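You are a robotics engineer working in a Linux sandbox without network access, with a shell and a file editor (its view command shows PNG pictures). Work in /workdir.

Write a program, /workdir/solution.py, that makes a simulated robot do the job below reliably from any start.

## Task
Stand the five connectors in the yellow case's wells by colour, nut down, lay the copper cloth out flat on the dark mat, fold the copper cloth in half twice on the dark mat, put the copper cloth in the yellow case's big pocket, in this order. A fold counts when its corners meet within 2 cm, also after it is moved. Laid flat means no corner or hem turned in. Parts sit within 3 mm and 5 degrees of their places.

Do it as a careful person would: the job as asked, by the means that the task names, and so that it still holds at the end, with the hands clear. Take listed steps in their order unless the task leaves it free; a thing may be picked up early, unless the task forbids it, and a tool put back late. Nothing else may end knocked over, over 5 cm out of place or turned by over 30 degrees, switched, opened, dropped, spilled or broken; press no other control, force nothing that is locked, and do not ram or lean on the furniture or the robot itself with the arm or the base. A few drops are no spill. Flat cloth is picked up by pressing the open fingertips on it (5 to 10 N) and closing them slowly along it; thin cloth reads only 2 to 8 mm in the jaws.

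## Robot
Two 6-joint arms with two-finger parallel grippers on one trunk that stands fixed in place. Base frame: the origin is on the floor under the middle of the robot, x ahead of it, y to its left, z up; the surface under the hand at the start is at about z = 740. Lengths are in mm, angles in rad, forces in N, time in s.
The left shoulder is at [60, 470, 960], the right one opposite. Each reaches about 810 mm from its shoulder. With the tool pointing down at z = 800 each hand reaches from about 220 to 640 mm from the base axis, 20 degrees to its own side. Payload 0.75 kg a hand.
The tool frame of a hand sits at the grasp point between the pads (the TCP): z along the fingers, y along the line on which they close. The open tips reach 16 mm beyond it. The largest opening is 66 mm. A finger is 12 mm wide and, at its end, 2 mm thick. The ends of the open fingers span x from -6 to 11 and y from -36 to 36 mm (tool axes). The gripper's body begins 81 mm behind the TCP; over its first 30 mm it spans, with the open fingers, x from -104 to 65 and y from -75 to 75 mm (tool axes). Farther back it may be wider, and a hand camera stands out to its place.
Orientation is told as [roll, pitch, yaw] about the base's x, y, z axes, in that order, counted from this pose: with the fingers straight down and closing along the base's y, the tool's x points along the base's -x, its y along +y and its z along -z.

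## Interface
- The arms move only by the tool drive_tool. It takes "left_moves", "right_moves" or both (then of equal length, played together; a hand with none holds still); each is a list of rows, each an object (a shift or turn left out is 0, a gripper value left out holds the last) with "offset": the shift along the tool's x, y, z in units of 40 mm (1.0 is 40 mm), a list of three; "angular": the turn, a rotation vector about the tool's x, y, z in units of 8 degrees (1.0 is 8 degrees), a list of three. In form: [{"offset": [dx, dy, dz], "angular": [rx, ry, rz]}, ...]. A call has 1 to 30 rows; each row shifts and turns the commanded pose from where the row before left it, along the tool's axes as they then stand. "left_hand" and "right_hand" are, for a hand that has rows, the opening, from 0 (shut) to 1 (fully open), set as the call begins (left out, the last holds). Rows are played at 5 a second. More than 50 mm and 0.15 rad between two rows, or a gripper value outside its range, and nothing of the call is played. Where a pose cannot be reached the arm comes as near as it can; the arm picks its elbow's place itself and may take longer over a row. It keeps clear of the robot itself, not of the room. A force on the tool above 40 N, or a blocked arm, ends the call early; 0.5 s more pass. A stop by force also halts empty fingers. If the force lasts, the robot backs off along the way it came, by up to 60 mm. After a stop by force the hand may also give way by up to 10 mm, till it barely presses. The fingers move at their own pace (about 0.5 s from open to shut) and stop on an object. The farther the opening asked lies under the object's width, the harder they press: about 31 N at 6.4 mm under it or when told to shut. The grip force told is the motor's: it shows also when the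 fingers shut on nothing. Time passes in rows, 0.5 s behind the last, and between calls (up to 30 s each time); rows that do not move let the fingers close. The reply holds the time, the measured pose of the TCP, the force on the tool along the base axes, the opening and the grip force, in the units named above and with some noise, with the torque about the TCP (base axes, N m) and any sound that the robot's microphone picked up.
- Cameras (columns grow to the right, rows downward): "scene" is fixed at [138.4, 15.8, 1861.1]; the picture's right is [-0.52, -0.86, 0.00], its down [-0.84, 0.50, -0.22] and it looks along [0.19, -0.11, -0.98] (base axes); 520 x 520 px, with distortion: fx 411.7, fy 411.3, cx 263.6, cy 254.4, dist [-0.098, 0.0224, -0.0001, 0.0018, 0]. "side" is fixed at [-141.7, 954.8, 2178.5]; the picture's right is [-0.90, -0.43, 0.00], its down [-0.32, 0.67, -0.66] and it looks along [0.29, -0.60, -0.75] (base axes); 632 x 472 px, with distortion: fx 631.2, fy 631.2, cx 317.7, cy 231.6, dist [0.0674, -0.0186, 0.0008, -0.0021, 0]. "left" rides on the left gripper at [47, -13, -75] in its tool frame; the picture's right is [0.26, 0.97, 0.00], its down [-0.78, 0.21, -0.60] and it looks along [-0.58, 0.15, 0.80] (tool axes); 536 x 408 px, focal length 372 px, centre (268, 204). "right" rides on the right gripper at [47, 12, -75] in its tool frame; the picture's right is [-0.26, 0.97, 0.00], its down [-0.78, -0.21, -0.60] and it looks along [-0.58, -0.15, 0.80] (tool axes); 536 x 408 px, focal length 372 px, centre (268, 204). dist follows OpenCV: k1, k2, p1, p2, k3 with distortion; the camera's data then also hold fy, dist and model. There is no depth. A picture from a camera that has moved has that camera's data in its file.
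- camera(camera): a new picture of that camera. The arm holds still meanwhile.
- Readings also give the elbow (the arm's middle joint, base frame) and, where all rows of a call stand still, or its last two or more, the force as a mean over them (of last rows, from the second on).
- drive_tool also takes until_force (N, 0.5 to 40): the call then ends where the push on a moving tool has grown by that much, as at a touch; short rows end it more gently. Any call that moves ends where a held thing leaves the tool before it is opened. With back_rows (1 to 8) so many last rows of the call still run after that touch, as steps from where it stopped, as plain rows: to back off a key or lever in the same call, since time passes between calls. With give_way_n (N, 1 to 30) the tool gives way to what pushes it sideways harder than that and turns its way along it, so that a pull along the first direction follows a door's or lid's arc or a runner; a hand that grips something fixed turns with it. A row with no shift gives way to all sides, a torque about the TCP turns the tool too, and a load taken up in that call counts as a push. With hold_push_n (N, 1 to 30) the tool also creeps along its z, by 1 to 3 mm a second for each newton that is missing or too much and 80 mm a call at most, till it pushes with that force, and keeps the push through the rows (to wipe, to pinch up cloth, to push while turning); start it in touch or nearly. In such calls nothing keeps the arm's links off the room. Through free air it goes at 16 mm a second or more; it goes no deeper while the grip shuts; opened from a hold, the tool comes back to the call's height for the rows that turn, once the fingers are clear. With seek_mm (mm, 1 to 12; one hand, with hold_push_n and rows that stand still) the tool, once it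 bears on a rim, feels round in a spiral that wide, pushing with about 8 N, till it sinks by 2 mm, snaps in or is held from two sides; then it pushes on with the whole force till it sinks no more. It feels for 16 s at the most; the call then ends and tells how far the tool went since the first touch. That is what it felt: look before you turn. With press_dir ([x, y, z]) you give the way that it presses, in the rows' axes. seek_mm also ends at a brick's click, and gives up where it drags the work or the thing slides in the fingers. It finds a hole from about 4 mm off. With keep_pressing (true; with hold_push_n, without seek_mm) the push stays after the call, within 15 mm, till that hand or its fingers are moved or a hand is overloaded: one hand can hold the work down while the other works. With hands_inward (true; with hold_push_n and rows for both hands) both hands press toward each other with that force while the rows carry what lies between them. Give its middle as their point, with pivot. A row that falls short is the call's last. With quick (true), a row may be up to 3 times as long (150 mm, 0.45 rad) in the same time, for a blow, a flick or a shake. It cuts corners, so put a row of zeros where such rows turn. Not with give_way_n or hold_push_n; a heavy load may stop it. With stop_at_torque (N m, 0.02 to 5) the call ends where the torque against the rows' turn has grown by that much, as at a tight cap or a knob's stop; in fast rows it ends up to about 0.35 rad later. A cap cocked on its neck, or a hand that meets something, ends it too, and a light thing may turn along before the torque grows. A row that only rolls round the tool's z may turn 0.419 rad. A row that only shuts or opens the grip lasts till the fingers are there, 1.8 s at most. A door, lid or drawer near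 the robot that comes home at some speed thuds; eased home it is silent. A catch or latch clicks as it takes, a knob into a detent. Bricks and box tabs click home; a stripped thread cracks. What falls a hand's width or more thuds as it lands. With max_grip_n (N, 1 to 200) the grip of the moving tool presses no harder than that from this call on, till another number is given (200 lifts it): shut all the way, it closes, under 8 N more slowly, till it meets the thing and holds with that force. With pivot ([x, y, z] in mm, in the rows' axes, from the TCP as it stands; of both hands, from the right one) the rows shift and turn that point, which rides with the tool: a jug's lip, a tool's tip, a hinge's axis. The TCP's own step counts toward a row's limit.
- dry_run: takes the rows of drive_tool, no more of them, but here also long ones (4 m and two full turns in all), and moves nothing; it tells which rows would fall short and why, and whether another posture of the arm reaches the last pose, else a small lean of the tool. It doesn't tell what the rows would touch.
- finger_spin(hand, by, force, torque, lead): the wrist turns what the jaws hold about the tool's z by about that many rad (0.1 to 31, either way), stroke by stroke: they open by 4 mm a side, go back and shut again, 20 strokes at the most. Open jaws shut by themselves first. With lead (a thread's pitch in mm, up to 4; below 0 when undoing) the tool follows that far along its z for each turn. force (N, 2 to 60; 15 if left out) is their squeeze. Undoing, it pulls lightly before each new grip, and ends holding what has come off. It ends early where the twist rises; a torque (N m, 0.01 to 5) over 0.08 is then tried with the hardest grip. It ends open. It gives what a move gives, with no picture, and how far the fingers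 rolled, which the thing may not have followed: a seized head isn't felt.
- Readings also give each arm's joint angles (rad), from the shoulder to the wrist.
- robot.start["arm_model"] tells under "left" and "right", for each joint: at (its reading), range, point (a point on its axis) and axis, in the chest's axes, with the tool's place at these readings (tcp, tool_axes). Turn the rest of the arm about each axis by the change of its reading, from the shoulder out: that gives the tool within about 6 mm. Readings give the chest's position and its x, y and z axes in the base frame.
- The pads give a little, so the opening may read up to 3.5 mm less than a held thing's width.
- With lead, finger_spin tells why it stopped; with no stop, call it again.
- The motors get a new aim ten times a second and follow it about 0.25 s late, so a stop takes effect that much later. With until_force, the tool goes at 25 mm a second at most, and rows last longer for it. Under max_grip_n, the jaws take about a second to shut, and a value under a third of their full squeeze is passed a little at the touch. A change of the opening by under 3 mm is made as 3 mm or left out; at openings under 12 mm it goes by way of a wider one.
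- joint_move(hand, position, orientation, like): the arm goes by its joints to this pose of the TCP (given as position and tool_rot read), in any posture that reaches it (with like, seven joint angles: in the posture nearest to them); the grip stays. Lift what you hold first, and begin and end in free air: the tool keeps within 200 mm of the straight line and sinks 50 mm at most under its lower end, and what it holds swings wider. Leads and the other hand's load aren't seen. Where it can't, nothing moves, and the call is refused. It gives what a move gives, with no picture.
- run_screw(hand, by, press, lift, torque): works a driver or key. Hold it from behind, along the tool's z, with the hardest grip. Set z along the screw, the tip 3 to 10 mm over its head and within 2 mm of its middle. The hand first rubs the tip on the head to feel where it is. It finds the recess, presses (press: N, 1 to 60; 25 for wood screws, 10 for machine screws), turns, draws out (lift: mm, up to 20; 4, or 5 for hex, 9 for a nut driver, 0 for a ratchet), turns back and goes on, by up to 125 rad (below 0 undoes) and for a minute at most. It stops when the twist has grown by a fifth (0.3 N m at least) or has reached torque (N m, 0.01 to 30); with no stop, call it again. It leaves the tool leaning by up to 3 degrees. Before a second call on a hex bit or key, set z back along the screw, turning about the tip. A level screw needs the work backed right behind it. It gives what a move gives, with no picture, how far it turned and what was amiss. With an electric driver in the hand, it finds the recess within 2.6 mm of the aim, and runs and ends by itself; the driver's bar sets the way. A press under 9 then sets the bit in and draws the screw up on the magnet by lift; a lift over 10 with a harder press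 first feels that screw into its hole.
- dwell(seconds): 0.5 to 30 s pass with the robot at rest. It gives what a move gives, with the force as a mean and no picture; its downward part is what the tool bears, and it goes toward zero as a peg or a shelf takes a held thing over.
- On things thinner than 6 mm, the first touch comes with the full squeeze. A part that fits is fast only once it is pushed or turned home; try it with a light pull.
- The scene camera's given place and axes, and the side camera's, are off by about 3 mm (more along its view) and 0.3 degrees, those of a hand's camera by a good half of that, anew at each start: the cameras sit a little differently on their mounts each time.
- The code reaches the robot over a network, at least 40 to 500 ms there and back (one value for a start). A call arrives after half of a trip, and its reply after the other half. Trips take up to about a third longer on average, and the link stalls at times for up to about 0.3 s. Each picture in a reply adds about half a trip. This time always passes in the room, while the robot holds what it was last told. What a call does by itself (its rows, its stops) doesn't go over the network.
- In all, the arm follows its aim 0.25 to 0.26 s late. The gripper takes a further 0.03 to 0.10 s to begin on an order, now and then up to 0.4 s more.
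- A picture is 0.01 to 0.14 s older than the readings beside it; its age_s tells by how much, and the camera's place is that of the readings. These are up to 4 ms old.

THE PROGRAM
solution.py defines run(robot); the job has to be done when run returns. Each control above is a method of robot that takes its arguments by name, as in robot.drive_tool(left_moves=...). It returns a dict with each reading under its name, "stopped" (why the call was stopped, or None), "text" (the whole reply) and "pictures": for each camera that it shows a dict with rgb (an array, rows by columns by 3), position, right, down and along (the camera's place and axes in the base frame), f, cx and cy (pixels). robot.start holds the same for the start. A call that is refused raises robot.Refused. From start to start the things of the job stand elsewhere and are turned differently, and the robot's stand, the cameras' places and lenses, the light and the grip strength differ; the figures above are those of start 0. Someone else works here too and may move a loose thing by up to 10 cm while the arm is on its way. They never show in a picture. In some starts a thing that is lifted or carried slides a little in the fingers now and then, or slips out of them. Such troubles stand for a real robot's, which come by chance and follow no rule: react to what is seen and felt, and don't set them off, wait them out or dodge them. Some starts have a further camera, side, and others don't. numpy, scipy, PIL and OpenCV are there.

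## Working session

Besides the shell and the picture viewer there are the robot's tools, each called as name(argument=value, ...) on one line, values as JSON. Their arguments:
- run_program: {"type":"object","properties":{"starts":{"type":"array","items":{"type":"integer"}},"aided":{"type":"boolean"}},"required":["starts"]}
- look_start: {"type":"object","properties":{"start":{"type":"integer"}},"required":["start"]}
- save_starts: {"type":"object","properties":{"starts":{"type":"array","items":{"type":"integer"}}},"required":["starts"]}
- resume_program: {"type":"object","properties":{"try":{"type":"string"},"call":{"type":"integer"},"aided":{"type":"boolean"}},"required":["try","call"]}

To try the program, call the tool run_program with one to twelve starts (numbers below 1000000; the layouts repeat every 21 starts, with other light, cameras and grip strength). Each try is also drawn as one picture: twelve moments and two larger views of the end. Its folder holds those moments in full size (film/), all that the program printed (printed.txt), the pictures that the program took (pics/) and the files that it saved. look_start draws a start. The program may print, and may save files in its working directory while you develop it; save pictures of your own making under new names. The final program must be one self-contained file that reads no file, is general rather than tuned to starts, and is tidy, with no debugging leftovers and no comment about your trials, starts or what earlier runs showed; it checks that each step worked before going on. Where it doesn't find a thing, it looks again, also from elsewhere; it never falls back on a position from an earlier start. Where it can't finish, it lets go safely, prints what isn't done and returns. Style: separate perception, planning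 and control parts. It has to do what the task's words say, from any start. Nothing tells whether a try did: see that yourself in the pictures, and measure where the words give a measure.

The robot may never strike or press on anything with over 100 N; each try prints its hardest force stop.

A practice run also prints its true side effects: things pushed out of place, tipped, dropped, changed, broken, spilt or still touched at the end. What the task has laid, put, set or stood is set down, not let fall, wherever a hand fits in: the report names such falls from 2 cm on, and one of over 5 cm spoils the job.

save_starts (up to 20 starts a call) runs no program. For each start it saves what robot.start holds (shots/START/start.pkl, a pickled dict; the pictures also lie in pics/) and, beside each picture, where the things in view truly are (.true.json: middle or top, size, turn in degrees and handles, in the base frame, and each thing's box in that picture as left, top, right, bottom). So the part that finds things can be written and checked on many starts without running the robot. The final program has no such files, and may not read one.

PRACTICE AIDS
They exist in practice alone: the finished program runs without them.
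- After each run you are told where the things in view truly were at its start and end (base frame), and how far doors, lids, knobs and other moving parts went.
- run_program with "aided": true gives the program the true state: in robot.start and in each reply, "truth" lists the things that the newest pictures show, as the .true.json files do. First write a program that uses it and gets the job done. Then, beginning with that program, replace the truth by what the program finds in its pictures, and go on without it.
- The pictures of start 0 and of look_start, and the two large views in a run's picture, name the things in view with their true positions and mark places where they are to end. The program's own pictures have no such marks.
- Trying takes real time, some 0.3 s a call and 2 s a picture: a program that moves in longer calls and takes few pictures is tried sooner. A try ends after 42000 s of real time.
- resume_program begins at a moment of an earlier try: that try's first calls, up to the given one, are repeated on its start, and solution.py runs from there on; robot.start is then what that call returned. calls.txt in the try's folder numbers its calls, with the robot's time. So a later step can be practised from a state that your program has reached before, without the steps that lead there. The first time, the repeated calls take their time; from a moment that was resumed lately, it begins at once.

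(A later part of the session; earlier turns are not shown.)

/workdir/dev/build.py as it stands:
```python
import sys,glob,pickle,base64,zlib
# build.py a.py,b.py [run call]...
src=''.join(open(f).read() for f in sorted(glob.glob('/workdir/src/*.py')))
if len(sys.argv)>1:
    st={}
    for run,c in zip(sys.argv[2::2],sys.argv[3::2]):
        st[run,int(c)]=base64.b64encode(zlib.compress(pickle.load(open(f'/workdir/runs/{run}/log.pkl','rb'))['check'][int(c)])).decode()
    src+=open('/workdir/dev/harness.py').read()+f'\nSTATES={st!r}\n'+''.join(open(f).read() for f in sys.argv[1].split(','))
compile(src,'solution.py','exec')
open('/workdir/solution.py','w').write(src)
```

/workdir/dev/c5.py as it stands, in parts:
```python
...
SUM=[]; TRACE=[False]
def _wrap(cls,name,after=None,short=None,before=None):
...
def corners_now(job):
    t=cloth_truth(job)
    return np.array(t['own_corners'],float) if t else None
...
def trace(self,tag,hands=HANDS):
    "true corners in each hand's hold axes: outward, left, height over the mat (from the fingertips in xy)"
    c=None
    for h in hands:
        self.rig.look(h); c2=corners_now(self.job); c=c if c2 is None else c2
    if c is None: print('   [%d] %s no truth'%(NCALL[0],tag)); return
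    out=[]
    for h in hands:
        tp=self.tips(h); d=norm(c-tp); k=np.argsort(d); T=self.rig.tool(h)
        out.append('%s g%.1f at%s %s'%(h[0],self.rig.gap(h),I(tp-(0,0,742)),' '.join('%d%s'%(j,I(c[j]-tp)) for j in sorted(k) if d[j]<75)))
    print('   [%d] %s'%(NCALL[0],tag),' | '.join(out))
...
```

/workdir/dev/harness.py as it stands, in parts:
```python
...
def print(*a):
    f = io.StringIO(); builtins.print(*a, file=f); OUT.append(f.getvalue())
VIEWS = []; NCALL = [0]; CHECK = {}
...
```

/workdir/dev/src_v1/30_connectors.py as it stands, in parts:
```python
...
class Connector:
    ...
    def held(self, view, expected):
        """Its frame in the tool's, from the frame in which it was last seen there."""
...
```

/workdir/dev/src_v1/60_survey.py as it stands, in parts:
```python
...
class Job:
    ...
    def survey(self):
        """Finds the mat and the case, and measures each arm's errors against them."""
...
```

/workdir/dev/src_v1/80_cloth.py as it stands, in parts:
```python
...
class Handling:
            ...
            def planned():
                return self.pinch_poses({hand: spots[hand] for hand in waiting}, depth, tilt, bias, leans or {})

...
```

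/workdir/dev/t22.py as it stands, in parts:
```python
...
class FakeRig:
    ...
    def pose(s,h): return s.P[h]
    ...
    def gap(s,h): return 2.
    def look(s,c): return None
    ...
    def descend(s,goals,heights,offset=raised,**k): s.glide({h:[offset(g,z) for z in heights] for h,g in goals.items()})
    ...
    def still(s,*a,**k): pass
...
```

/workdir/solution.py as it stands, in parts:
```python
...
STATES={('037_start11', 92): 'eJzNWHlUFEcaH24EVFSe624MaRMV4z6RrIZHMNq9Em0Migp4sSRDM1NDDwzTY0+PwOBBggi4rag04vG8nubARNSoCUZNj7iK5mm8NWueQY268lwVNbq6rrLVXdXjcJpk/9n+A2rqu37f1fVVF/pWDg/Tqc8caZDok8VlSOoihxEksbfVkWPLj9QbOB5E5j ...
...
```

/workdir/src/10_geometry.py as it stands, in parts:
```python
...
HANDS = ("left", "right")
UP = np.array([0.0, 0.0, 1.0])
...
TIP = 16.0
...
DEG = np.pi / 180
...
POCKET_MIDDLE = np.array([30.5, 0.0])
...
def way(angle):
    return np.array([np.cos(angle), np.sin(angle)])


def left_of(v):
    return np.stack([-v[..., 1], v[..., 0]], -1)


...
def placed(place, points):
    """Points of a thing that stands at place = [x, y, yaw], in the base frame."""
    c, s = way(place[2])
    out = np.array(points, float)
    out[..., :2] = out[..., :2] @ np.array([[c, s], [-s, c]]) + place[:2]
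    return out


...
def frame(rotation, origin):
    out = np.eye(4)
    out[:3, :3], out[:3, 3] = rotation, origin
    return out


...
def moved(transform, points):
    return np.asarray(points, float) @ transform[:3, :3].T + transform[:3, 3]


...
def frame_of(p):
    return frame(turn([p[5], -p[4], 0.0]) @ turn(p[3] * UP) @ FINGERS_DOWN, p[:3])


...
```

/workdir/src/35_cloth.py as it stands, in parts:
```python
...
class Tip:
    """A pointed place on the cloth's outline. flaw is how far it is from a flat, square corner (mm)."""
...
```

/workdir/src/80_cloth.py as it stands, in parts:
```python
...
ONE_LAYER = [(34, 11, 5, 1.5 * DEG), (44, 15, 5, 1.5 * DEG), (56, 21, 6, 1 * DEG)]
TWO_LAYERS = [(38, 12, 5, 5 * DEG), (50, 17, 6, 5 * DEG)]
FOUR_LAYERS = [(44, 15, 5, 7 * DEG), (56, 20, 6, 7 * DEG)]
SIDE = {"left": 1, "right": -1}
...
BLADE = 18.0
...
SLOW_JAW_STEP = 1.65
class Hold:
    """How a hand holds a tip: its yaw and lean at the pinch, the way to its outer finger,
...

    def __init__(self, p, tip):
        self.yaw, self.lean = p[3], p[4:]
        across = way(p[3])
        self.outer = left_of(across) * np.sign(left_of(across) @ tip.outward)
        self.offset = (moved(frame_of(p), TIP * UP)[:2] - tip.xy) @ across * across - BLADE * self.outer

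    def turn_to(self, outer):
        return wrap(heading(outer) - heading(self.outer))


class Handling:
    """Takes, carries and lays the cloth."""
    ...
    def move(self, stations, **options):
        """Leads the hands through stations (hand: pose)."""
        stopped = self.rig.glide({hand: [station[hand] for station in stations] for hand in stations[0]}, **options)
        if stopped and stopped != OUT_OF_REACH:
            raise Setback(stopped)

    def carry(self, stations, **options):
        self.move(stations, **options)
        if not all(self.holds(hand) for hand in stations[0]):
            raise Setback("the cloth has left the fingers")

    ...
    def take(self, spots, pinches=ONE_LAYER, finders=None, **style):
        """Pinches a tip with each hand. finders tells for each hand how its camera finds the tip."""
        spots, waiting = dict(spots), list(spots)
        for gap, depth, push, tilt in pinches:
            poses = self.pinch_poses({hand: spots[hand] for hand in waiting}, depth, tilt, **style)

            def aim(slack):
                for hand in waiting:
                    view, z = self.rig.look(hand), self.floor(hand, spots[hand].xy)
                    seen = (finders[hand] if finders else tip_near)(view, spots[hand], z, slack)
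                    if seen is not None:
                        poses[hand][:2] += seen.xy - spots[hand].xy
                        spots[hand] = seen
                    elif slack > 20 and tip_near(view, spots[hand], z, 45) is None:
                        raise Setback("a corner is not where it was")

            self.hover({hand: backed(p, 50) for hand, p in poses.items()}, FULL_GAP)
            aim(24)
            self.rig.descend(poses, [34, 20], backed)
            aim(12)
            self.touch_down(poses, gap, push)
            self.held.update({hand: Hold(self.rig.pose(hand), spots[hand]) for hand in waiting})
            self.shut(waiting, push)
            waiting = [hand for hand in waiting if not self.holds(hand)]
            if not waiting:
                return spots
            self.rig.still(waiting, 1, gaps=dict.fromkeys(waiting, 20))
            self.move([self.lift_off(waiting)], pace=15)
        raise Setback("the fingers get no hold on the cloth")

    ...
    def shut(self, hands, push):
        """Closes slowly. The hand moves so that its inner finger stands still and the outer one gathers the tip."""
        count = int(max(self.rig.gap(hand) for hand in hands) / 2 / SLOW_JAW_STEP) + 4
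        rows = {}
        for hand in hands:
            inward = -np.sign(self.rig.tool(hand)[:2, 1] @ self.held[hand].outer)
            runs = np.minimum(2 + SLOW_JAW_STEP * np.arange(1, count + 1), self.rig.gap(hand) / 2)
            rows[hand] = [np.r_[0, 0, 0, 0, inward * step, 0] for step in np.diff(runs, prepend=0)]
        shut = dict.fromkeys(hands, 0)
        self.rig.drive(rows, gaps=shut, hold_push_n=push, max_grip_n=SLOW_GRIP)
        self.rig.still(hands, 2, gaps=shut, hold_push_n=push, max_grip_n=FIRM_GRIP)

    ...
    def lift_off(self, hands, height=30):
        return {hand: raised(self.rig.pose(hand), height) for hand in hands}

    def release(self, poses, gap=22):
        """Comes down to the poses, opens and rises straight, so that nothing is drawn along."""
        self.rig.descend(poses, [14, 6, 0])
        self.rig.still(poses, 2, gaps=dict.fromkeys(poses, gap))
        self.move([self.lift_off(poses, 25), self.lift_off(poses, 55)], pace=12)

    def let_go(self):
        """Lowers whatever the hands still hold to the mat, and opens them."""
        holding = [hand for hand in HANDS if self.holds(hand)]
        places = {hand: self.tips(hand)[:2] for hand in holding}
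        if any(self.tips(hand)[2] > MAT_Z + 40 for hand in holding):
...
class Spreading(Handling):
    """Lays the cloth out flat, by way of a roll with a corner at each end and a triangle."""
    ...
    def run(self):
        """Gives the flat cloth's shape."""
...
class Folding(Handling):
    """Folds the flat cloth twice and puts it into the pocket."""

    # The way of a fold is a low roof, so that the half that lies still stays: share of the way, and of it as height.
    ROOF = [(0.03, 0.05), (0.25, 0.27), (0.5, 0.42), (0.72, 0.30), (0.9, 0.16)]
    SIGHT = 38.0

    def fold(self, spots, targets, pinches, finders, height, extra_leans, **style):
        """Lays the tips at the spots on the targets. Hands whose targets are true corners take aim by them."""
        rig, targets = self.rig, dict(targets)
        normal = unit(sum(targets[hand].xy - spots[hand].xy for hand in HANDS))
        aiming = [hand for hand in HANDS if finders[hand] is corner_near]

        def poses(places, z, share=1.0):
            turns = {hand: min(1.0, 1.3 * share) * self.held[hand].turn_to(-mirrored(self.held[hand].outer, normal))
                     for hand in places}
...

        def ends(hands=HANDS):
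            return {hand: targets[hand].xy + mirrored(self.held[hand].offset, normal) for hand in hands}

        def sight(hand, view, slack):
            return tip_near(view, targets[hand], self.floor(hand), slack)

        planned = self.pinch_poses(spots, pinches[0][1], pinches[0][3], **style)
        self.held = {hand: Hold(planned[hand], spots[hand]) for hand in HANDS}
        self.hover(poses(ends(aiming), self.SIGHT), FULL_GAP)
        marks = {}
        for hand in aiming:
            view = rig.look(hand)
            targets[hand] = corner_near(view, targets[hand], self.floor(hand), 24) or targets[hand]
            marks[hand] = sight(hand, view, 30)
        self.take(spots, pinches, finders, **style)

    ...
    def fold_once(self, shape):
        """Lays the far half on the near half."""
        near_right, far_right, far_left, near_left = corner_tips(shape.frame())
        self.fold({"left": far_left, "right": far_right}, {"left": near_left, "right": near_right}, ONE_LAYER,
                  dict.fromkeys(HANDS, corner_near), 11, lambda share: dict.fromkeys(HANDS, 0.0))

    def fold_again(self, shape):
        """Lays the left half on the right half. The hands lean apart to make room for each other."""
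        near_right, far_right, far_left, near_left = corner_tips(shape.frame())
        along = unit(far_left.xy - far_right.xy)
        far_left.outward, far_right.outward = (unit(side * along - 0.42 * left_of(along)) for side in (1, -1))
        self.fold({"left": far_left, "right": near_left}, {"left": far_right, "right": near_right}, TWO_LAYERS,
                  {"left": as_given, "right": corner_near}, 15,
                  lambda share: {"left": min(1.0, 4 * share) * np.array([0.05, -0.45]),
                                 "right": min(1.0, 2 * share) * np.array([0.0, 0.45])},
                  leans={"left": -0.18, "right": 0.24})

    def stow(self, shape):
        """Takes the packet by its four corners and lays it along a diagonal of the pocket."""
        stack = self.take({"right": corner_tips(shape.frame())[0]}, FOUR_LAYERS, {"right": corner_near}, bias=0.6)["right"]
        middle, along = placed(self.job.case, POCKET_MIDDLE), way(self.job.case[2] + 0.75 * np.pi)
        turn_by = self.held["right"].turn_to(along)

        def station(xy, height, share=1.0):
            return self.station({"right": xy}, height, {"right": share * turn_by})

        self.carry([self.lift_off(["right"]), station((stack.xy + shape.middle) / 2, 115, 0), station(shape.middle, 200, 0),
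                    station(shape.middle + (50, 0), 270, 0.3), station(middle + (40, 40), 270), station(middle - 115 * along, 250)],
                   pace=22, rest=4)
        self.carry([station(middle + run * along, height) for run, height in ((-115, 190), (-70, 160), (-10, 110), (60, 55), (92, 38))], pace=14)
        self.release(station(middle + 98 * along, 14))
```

View /workdir/pics/a.png

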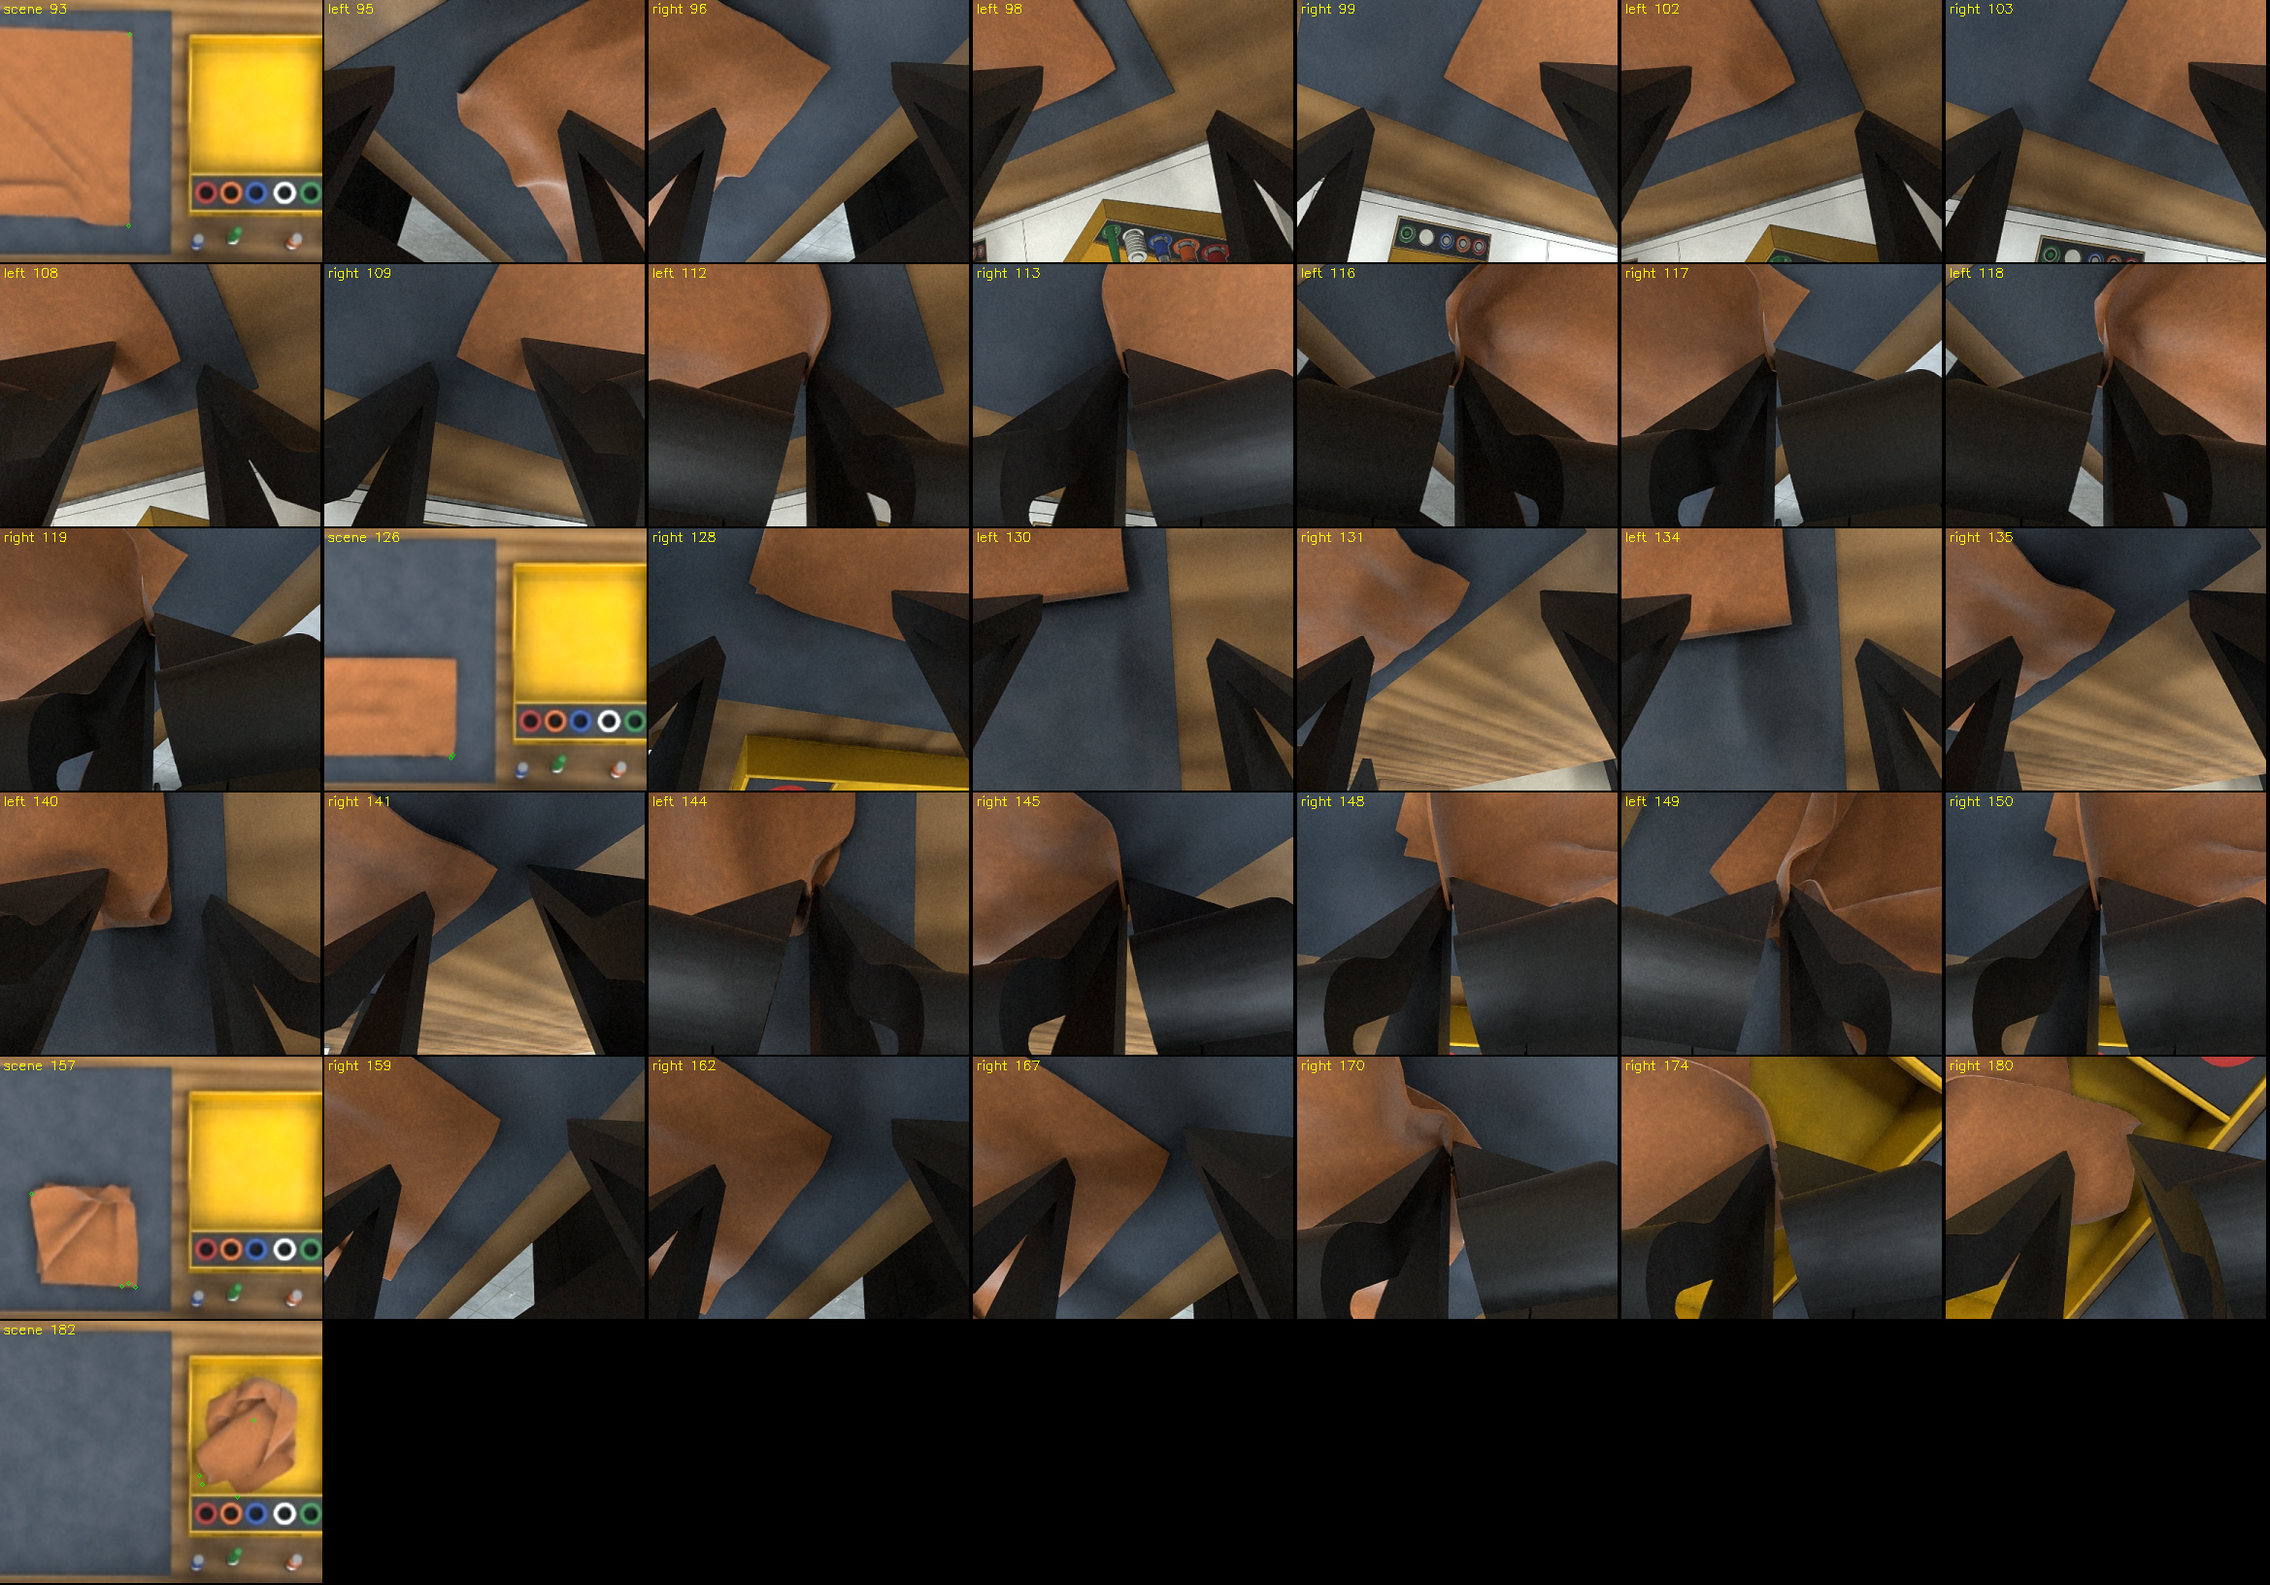

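```bash
cd /workdir/runs; for r in 038 039 040 041 042 043 044; do echo == $r; grep -v "SHAPE\|frame\|miss\|seen\|text" ${r}_start11/log.txt | cut -c1-170 | head -24; done
```

```text
== 038
resumed ('037_start11', 92) 218.6 219.0
      MEET xy 321 xyz 321
[93] FOLD_ONCE 
   [96] hover l [461, 149, 797] g65.8 | r [436, -163, 791] g65.8 C [[606, 154, 744], [289, 136, 743], [274, -166, 748], [595, -167, 744]]
   down [('l', [-1.2, 1.9, 1.2], [-0.2, 0.3]), ('r', [1.8, 2.0, 0.4], [0.3, 0.5])]
   shut [('l', [2.5, -0.1, 1.1], 1.4), ('r', [2.6, 4.4, 0.4], 10.1)]
   [103] shut l [455, 136, 746] g1.4 | r [442, -149, 743] g10.1 C [[605, 154, 743], [290, 137, 743], [296, -181, 744], [590, -170, 744]]
   SETBACK the cloth has left the fingers
ack (most recent call last):
  File "solution.py", line 1825, in run
    experiment(job)
  File "solution.py", line 1915, in experiment
    F=Folding(job); shape=F.shape(); F.fold_once(shape); F.shape()
  File "solution.py", line 1888, in g
    try: r=f(self,*a,**k)
  File "solution.py", line 1868, in fold_once
    self.carry([self.lift_off(HANDS),st(shape.middle[0],120),st(shape.middle[0],185)],pace=20,rest=2); trace(self,'up',cams=('scene','side'))
  File "solution.py", line 1512, in carry
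    raise Setback("the cloth has left the fingers")
<run_path>.Setback: the cloth has left the fingers

== 039
resumed ('037_start11', 92) 218.6 219.0
      MEET xy 321 xyz 321
[93] FOLD_ONCE 
   [96] hover l [460, 148, 797] g65.8 | r [438, -161, 791] g65.8 C [[606, 154, 744], [289, 136, 743], [274, -166, 748], [595, -167, 744]]
   down [('l', [-1.7, 1.5, 0.6], [-0.0, 0.3]), ('r', [-0.7, -1.1, -0.1], [-0.1, 0.1])]
   shut [('l', [-0.7, -6.4, 0.8], 1.9), ('r', [3.3, 5.5, 0.0], 2.4)]
   [103] shut l [451, 130, 746] g1.9 | r [442, -148, 743] g2.4 C [[591, 152, 743], [296, 146, 743], [289, -174, 748], [582, -171, 744]]
   [106] up l [442, 140, 908] g1.9 | r [439, -141, 906] g2.4 C [[551, 135, 842], [418, 154, 784], [410, -163, 793], [474, -160, 798]]
   [110] half l [370, 139, 810] g1.9 | r [368, -143, 806] g2.4 C [[425, 120, 743], [261, 149, 743], [248, -167, 746], [351, -162, 743]]
   [112] laid l [445, 136, 756] g1.9 | r [446, -141, 755] g2.4 C [[424, 119, 743], [287, 145, 743], [298, -177, 749], [368, -163, 743]]
   [116] away l [458, 180, 800] g13.0 | r [458, -184, 798] g13.2 C [[425, 119, 744], [287, 145, 743], [298, -178, 745], [368, -163, 743]]
      MEET xy 140 xyz 140
== 040
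resumed ('037_start11', 92) 218.6 219.0
      MEET xy 321 xyz 321
   [102] down l g39.6 in [-28, -8, np.float64(7.5)] out [12, -8, np.float64(5.6)] tip [[2, 5, np.float64(1.0)]] | r g39.6 in [-29, 6, np.float64(2.3)] out [11, 6, np.floa
   [105] 26 l g26.9 in [-20, -9, np.float64(6.8)] out [7, -9, np.float64(5.5)] tip [[4, 5, np.float64(2.0)]] | r g25.4 in [-23, 8, np.float64(1.7)] out [3, 8, np.float64(
   [108] 18 l g15.4 in [-17, -10, np.float64(6.9)] out [-2, -10, np.float64(6.2)] tip [[0, 4, np.float64(3.0)]] | r g17.8 in [-22, 9, np.float64(2.1)] out [-4, 8, np.floa
   [111] 0 l g2.4 in [-17, -11, np.float64(7.0)] out [-15, -11, np.float64(6.9)] tip [[-14, -3, np.float64(13.0)]] | r g1.4 in [-19, 9, np.float64(2.3)] out [-18, 9, np.f
   [115] open l g30.0 in [-47, -6, np.float64(14.4)] out [-17, -7, np.float64(12.8)] tip [[-19, 4, np.float64(23.0)]] | r g30.5 in [-43, 6, np.float64(8.3)] out [-13, 5, 
   [124] down l g40.8 in [-33, 1, np.float64(3.7)] out [8, 1, np.float64(1.3)] tip [[3, 0, np.float64(1.0)]] | r g40.8 in [-30, -1, np.float64(1.9)] out [11, -1, np.float
   [127] 26 l g26.2 in [-30, 2, np.float64(3.3)] out [-4, 2, np.float64(1.8)] tip [[-4, 0, np.float64(1.0)]] | r g25.4 in [-23, -1, np.float64(1.3)] out [2, -1, np.float6
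   [130] 18 l g16.8 in [-27, 4, np.float64(3.0)] out [-11, 4, np.float64(5.6)] tip [[-10, 0, np.float64(4.0)]] | r g16.3 in [-22, -1, np.float64(0.8)] out [-6, -1, np.flo
   [133] 0 l g1.9 in [-27, 4, np.float64(3.2)] out [-25, 4, np.float64(3.5)] tip [[-24, 0, np.float64(2.0)]] | r g1.7 in [-22, -2, np.float64(0.8)] out [-20, -2, np.float
   [137] open l g30.0 in [-38, 3, np.float64(16.3)] out [-8, 3, np.float64(21.8)] tip [[-15, 0, np.float64(1.0)]] | r g29.8 in [-35, 0, np.float64(19.2)] out [-6, 0, np.f
== 041
resumed ('037_start11', 92) 218.6 219.0
   [102] down t236 l g44.4 in[-56,0,3] out[-12,0,3] tip 1[8,1,1] | r g44.6 in[-56,-1,2] out[-12,-1,1] tip 2[1,-1,0] 
   [105] slow t243 l g31.4 in[-50,1,3] out[-19,1,3] tip 1[8,1,1] | r g26.2 in[-45,-2,1] out[-18,-2,1] tip 2[-5,-2,0] 
  [107] stopped: stopped in row 2 (right hand): the held thing left the tool; the commanded pose is now the measured one
Traceback (most recent call last):
  File "solution.py", line 1825, in run
    experiment(job)
  File "solution.py", line 1871, in experiment
    F.move([F.lift_off(HANDS)],pace=15); trace(F,'up')
  File "solution.py", line 1507, in move
    raise Setback(stopped)
<run_path>.Setback: stopped in row 2 (right hand): the held thing left the tool; the commanded pose is now the measured one

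== 042
resumed ('037_start11', 92) 218.6 219.0
   [102] down t235 l g55.9 in[-67,0,3] out[-11,0,3] tip 1[7,0,1] | r g56.2 in[-64,0,2] out[-8,0,1] tip 2[2,-1,0] 
   [105] slow t246 l g3.1 in[-40,3,3] out[-37,3,3] tip 1[-13,3,1] | r g2.6 in[-38,-3,1] out[-36,-3,1] tip 2[-23,-2,1] 
   [109] up t251 l g2.6 in[-36,5,19] out[-34,5,19] tip 1[-18,7,1] | r g2.4 in[-37,-5,22] out[-34,-5,22] tip 2[-28,-3,13] 
   [113] open t256 l g29.8 in[-43,3,35] out[-14,3,37] tip 1[-13,6,1] | r g30.2 in[-45,-3,42] out[-15,-3,43] tip 2[5,-9,2] 
   [122] down t271 l g49.7 in[-40,-5,6] out[9,-5,5] tip 0[2,6,1] | r g49.9 in[-42,3,1] out[8,3,0] tip 3[-3,1,2] 
   [125] slow t282 l g1.9 in[-31,-10,6] out[-29,-10,6] tip 0[-28,-6,14] | r g2.9 in[-31,6,1] out[-28,6,1] tip 3[-31,1,9] 
   [129] up t287 l g1.9 in[-26,-3,14] out[-24,-3,14] tip 0[-22,0,23] | r g2.4 in[-28,-2,8] out[-26,-2,8] tip 3[-28,-7,17] 
   [133] open t292 l g30.0 in[-35,5,25] out[-5,5,24] tip 0[-1,1,6] | r g30.5 in[-35,-7,26] out[-5,-7,24] tip 3[-9,-3,8] 
   [140] down t304 l g56.2 in[-64,-1,4] out[-7,-1,4] tip  | r g56.2 in[-64,1,1] out[-8,1,1] tip  
   [143] slow t315 l g2.6 in[-46,4,4] out[-43,4,4] tip  | r g2.4 in[-45,-1,1] out[-42,-1,1] tip  
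   [147] up t320 l g2.6 in[-44,11,15] out[-41,11,15] tip  | r g2.2 in[-45,-9,13] out[-43,-9,13] tip  
   [151] open t324 l g29.5 in[-44,11,28] out[-14,11,29] tip  | r g30.2 in[-47,-11,26] out[-16,-11,27] tip  
== 043
resumed ('037_start11', 92) 218.6 219.0
[[4.9, 0.0], [6.0, 0.0], [7.2, 0.0], [8.3, 0.0], [9.5, 0.0], [10.6, 0.0]]
speed 20
   [109] down t246 l g33.8 in[-27,-10,15] out[6,-10,14] tip 0[2,5,2] | r g33.8 in[-28,5,2] out[5,5,1] tip 3[-2,1,2] [[606,154,744],[289,136,743],[273,-166,744],[596,-167,
   gaps [0.0, 2.6] [0.0, 2.2]
   [113] shut t252 l g0.0 in[-22,-17,7] out[-22,-17,7] tip 0[1,2,1] | r g2.2 in[-26,7,2] out[-24,7,2] tip 3[-27,7,12] [[608,151,743],[289,136,743],[273,-166,745],[583,-14
   apart 278 planned 283
Traceback (most recent call last):
  File "solution.py", line 1825, in run
    experiment(job)
  File "solution.py", line 1926, in experiment
    c=carry_over(F,{'left':nl,'right':nr},{'left':-1.5,'right':1.5})
  File "solution.py", line 1890, in carry_over
    self.carry([station(s,r*span+4) for s,r in ((0.03, 0.05),(0.25, 0.27),(0.5, 0.42))], pace=16)
  File "solution.py", line 1512, in carry
    raise Setback("the cloth has left the fingers")
<run_path>.Setback: the cloth has left the fingers

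== 044
resumed ('037_start11', 92) 218.6 219.0
[[1.5, 45.1], [2.8, 24.7], [4.2, 1.2]]
     touch {'l': '[0,0,2]', 'r': '[0,2,0]'}
   [111] down t245 l g33.8 in[-28,-6,7] out[6,-6,6] tip 0[1,6,1] | r g33.8 in[-30,8,2] out[4,8,1] tip 3[-3,1,2] [[606,154,743],[289,136,743],[274,-166,748],[595,-167,744]
   gaps [2.4, 2.4] [1.9, 2.2]
   [115] shut t253 l g1.9 in[-25,-6,7] out[-24,-6,7] tip 0[-23,6,1] | r g2.2 in[-28,8,2] out[-26,8,2] tip 3[-28,12,16] [[589,137,743],[292,141,743],[278,-164,744],[586,-1
   apart 283 planned 283
   [122] low t266 l g1.9 in[-23,1,18] out[-21,1,17] tip 0[-20,-5,13] 1[-1,8,1] | r g1.9 in[-22,-2,13] out[-20,-2,13] tip 2[-2,-1,3] 3[-17,-7,26] 
   [129] away t276 l g65.5 in[-3,-5,76] out[58,2,53] tip 0[43,5,13] 1[3,7,1] | r g66.0 in[-2,5,75] out[59,-1,51] tip 2[-2,0,2] 
want {'left': '[37,-30]', 'right': '[50,-43]'}
   [135] pressed t287 l g0.0 in[6,5,10] out[6,5,10] tip 0[45,6,14] 1[4,6,1] | r g0.0 in[-39,-59,8] out[-39,-59,8] tip 2[-2,0,2] 3[-2,-59,6] 
   [139] dragged t300 l g0.0 in[-35,3,4] out[-35,3,4] tip 0[0,5,21] 1[-11,5,1] | r g0.0 in[-45,-8,1] out[-45,-8,1] tip 2[-28,29,9] 3[-4,-16,10] 
   [143] lifted t305 l g66.0 in[-36,-32,47] out[-24,33,47] tip 0[15,6,12] 1[-8,7,1] | r g66.0 in[-49,37,46] out[-28,-26,47] tip 2[-27,30,13] 3[-2,-11,9] 
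want {'left': '[16,-17]', 'right': '[47,-13]'}
   [149] pressed t314 l g0.0 in[-24,6,12] out[-24,6,12] tip 0[15,6,12] 1[-8,7,1] | r g0.0 in[-41,-11,10] out[-41,-11,10] tip 2[-27,30,13] 3[-2,-11,9] 
   [153] dragged t324 l g0.0 in[-43,10,4] out[-43,10,4] tip 0[-18,13,21] 1[-10,8,1] | r g0.0 in[-60,24,1] out[-60,24,1] tip 2[-55,52,17] 3[-22,21,7] 
   [157] lifted t329 l g66.0 in[-44,-23,46] out[-34,42,46] tip 0[-1,16,18] 1[-8,9,1] | r g66.0 in[-63,61,45] out[-49,-4,45] tip 2[-50,50,19] 3[-19,21,6] 
[[282,135,760],[292,135,743],[347,-169,761],[305,-169,748]]
```

```bash
cd /workdir; python3 - <<'E'
s=open('src/80_cloth.py').read()
s=s.replace('''    def __init__(self, p, tip):
        self.yaw, self.lean = p[3], p[4:]
        across = way(p[3])
        self.outer = left_of(across) * np.sign(left_of(across) @ tip.outward)
        self.offset = (moved(frame_of(p), TIP * UP)[:2] - tip.xy) @ across * across - BLADE * self.outer
''','''    SLIP = 3.0

    def __init__(self, p, gap, tip):
        self.yaw, self.lean = p[3], p[4:]
        self.outer = left_of(way(p[3])) * np.sign(left_of(way(p[3])) @ tip.outward)
        self.offset = moved(frame_of(p), TIP * UP)[:2] - (gap / 2 - self.SLIP) * self.outer - tip.xy
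''')
s=s.replace("Hold(self.rig.pose(hand), spots[hand])","Hold(self.rig.pose(hand), gap, spots[hand])")
s=s.replace("Hold(planned[hand], spots[hand])","Hold(planned[hand], pinches[0][0], spots[hand])")
s=s.replace("runs = np.minimum(2 + SLOW_JAW_STEP * np.arange(1, count + 1), self.rig.gap(hand) / 2)","runs = 3 + np.minimum(SLOW_JAW_STEP * np.arange(1, count + 1), self.rig.gap(hand) / 2)")
s=s.replace("TWO_LAYERS = [(38, 12, 5, 5 * DEG), (50, 17, 6, 5 * DEG)]","TWO_LAYERS = [(44, 15, 5, 5 * DEG), (54, 19, 6, 5 * DEG)]")
s=s.replace("FOUR_LAYERS = [(44, 15, 5, 7 * DEG), (56, 20, 6, 7 * DEG)]","FOUR_LAYERS = [(48, 11, 5, 6 * DEG), (60, 18, 6, 6 * DEG)]")
a=s.index('    def stow(self, shape):')
s=s[:a]+'''    def stow(self, shape):
        """Takes the packet by the middle of its last fold, where no layer can be missed, and lays it in the pocket."""
        far_left, near_left = shape.frame()[2:]
        spine = Tip((far_left + near_left) / 2, left_of(far_left - near_left))
        self.take({"right": spine}, FOUR_LAYERS)
        middle, along = placed(self.job.case, POCKET_MIDDLE), way(self.job.case[2] + np.pi / 2)
        turn_by = self.held["right"].turn_to(along)

        def station(xy, height, share=1.0):
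            return self.station({"right": xy}, height, {"right": share * turn_by})

        self.carry([self.lift_off(["right"]), station(spine.xy - 45 * spine.outward, 100, 0), station(shape.middle, 215, 0),
                    station(middle - 80 * along, 215)], pace=16, rest=4)
        self.carry([station(middle + run * along, height) for run, height in ((-82, 165), (-45, 128), (5, 85), (45, 42))], pace=12)
        self.release(station(middle + 54 * along, 16), 30)
'''
s=s.replace("dict.fromkeys(HANDS, corner_near), 11,","dict.fromkeys(HANDS, corner_near), self.HEIGHTS[0],").replace('''"right": corner_near}, 15,''','''"right": corner_near}, self.HEIGHTS[1],''').replace("    SIGHT = 38.0\n","    SIGHT = 38.0\n    HEIGHTS = (11, 15)\n")
open('src/80_cloth.py','w').write(s)
s=open('dev/c5.py').read()
s=s.replace("        self.rig.look(h); c2=corners_now(self.job); c=c if c2 is None else c2","        self.rig.look(h); c2=corners_now(self.job); c=c if c2 is None else c2; VIEWS[-1].update(tag=tag,stage=[s for s in SUM if s[0] in 'DSLBFW'][-1],held={k:dict(v.__dict__) for k,v in self.held.items()},targets={k:(v.xy,v.outward) for k,v in getattr(self,'targets',{}).items()})")
s+='''
def release(self, poses, gap=22):
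    self.rig.descend(poses, [14, 6, 0])
    if TRACE[0]: trace(self,'low',list(poses))
    self.rig.still(poses, 2, gaps=dict.fromkeys(poses, gap))
    if TRACE[0]: trace(self,'open',list(poses))
    self.move([self.lift_off(poses, 25), self.lift_off(poses, 55)], pace=12)
    if TRACE[0]: self.rig.still(poses,1,gaps=dict.fromkeys(poses,66)); trace(self,'away',list(poses))
Handling.release=release; _wrap(Handling,'release',before=_prerelease)
'''
open('dev/c5.py','w').write(s)
E
cd dev; cat > e31.py <<'E'
def experiment(job):
    try:
        rng=np.random.default_rng(int(1e3*np.abs(job.rig.readings['left_wrist_force']).sum()+1e4*np.abs(job.rig.readings['right_wrist_force']).sum()))
        if not STATES: job.survey()
        print('mat',job.mat,'case',job.case)
        S=Spreading(job); S.MOST_STEPS=5; S.MOST_DENT=16; F=Folding(job)
        try: shape=S.run()
        except Setback as e:
            shape=S.shape()
            if shape.share<.9: raise
        k=int(rng.integers(2)); h=int(rng.choice([5,11])); SUM.append('p%dh%d'%(k,h)); print(SUM[-1])
        if k: ONE_LAYER.insert(0,(28,7,5,1.5*DEG))
        F.HEIGHTS=(h,h+4); TRACE[0]=True
        F.fold_once(shape); shape=F.shape(); F.fold_again(shape); shape=F.shape(); F.stow(shape); F.shape()
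    finally: builtins.print(*SUM)
E
python3 t22.py | grep " W \|F2\|SETB"; python3 build.py c5.py,e31.py
```

```text
(430, -30) 0 F2 room (34, (7, 2), 4) bad [0, 0, 0, 0, 0, 0, 0, 0, 0] jump [24, 26, 0, 0, 0, 5, 0, 1, 1]
(430, -30) 0 W room (546, (3, 2), 0) bad [0, 0, 0, 0, 0, 0, 0, 0] jump [39, 0, 0, 0, 11, 1, 0, 1]
(480, -80) 5 F2 room (26, (7, 5), 1) bad [0, 0, 0, 0, 0, 0, 0, 0, 0] jump [19, 27, 0, 0, 0, 5, 0, 0, 1]
(480, -80) 5 W room (544, (3, 2), 0) bad [0, 0, 0, 0, 0, 0, 0, 0] jump [37, 0, 0, 0, 11, 1, 0, 1]
(480, 20) -5 F2 room (25, (7, 2), 4) bad [0, 0, 0, 0, 0, 0, 0, 0, 0] jump [30, 29, 0, 1, 0, 4, 0, 1, 1]
(480, 20) -5 W room (552, (3, 2), 0) bad [0, 0, 0, 0, 0, 0, 0, 0] jump [38, 0, 0, 0, 8, 1, 0, 1]
```

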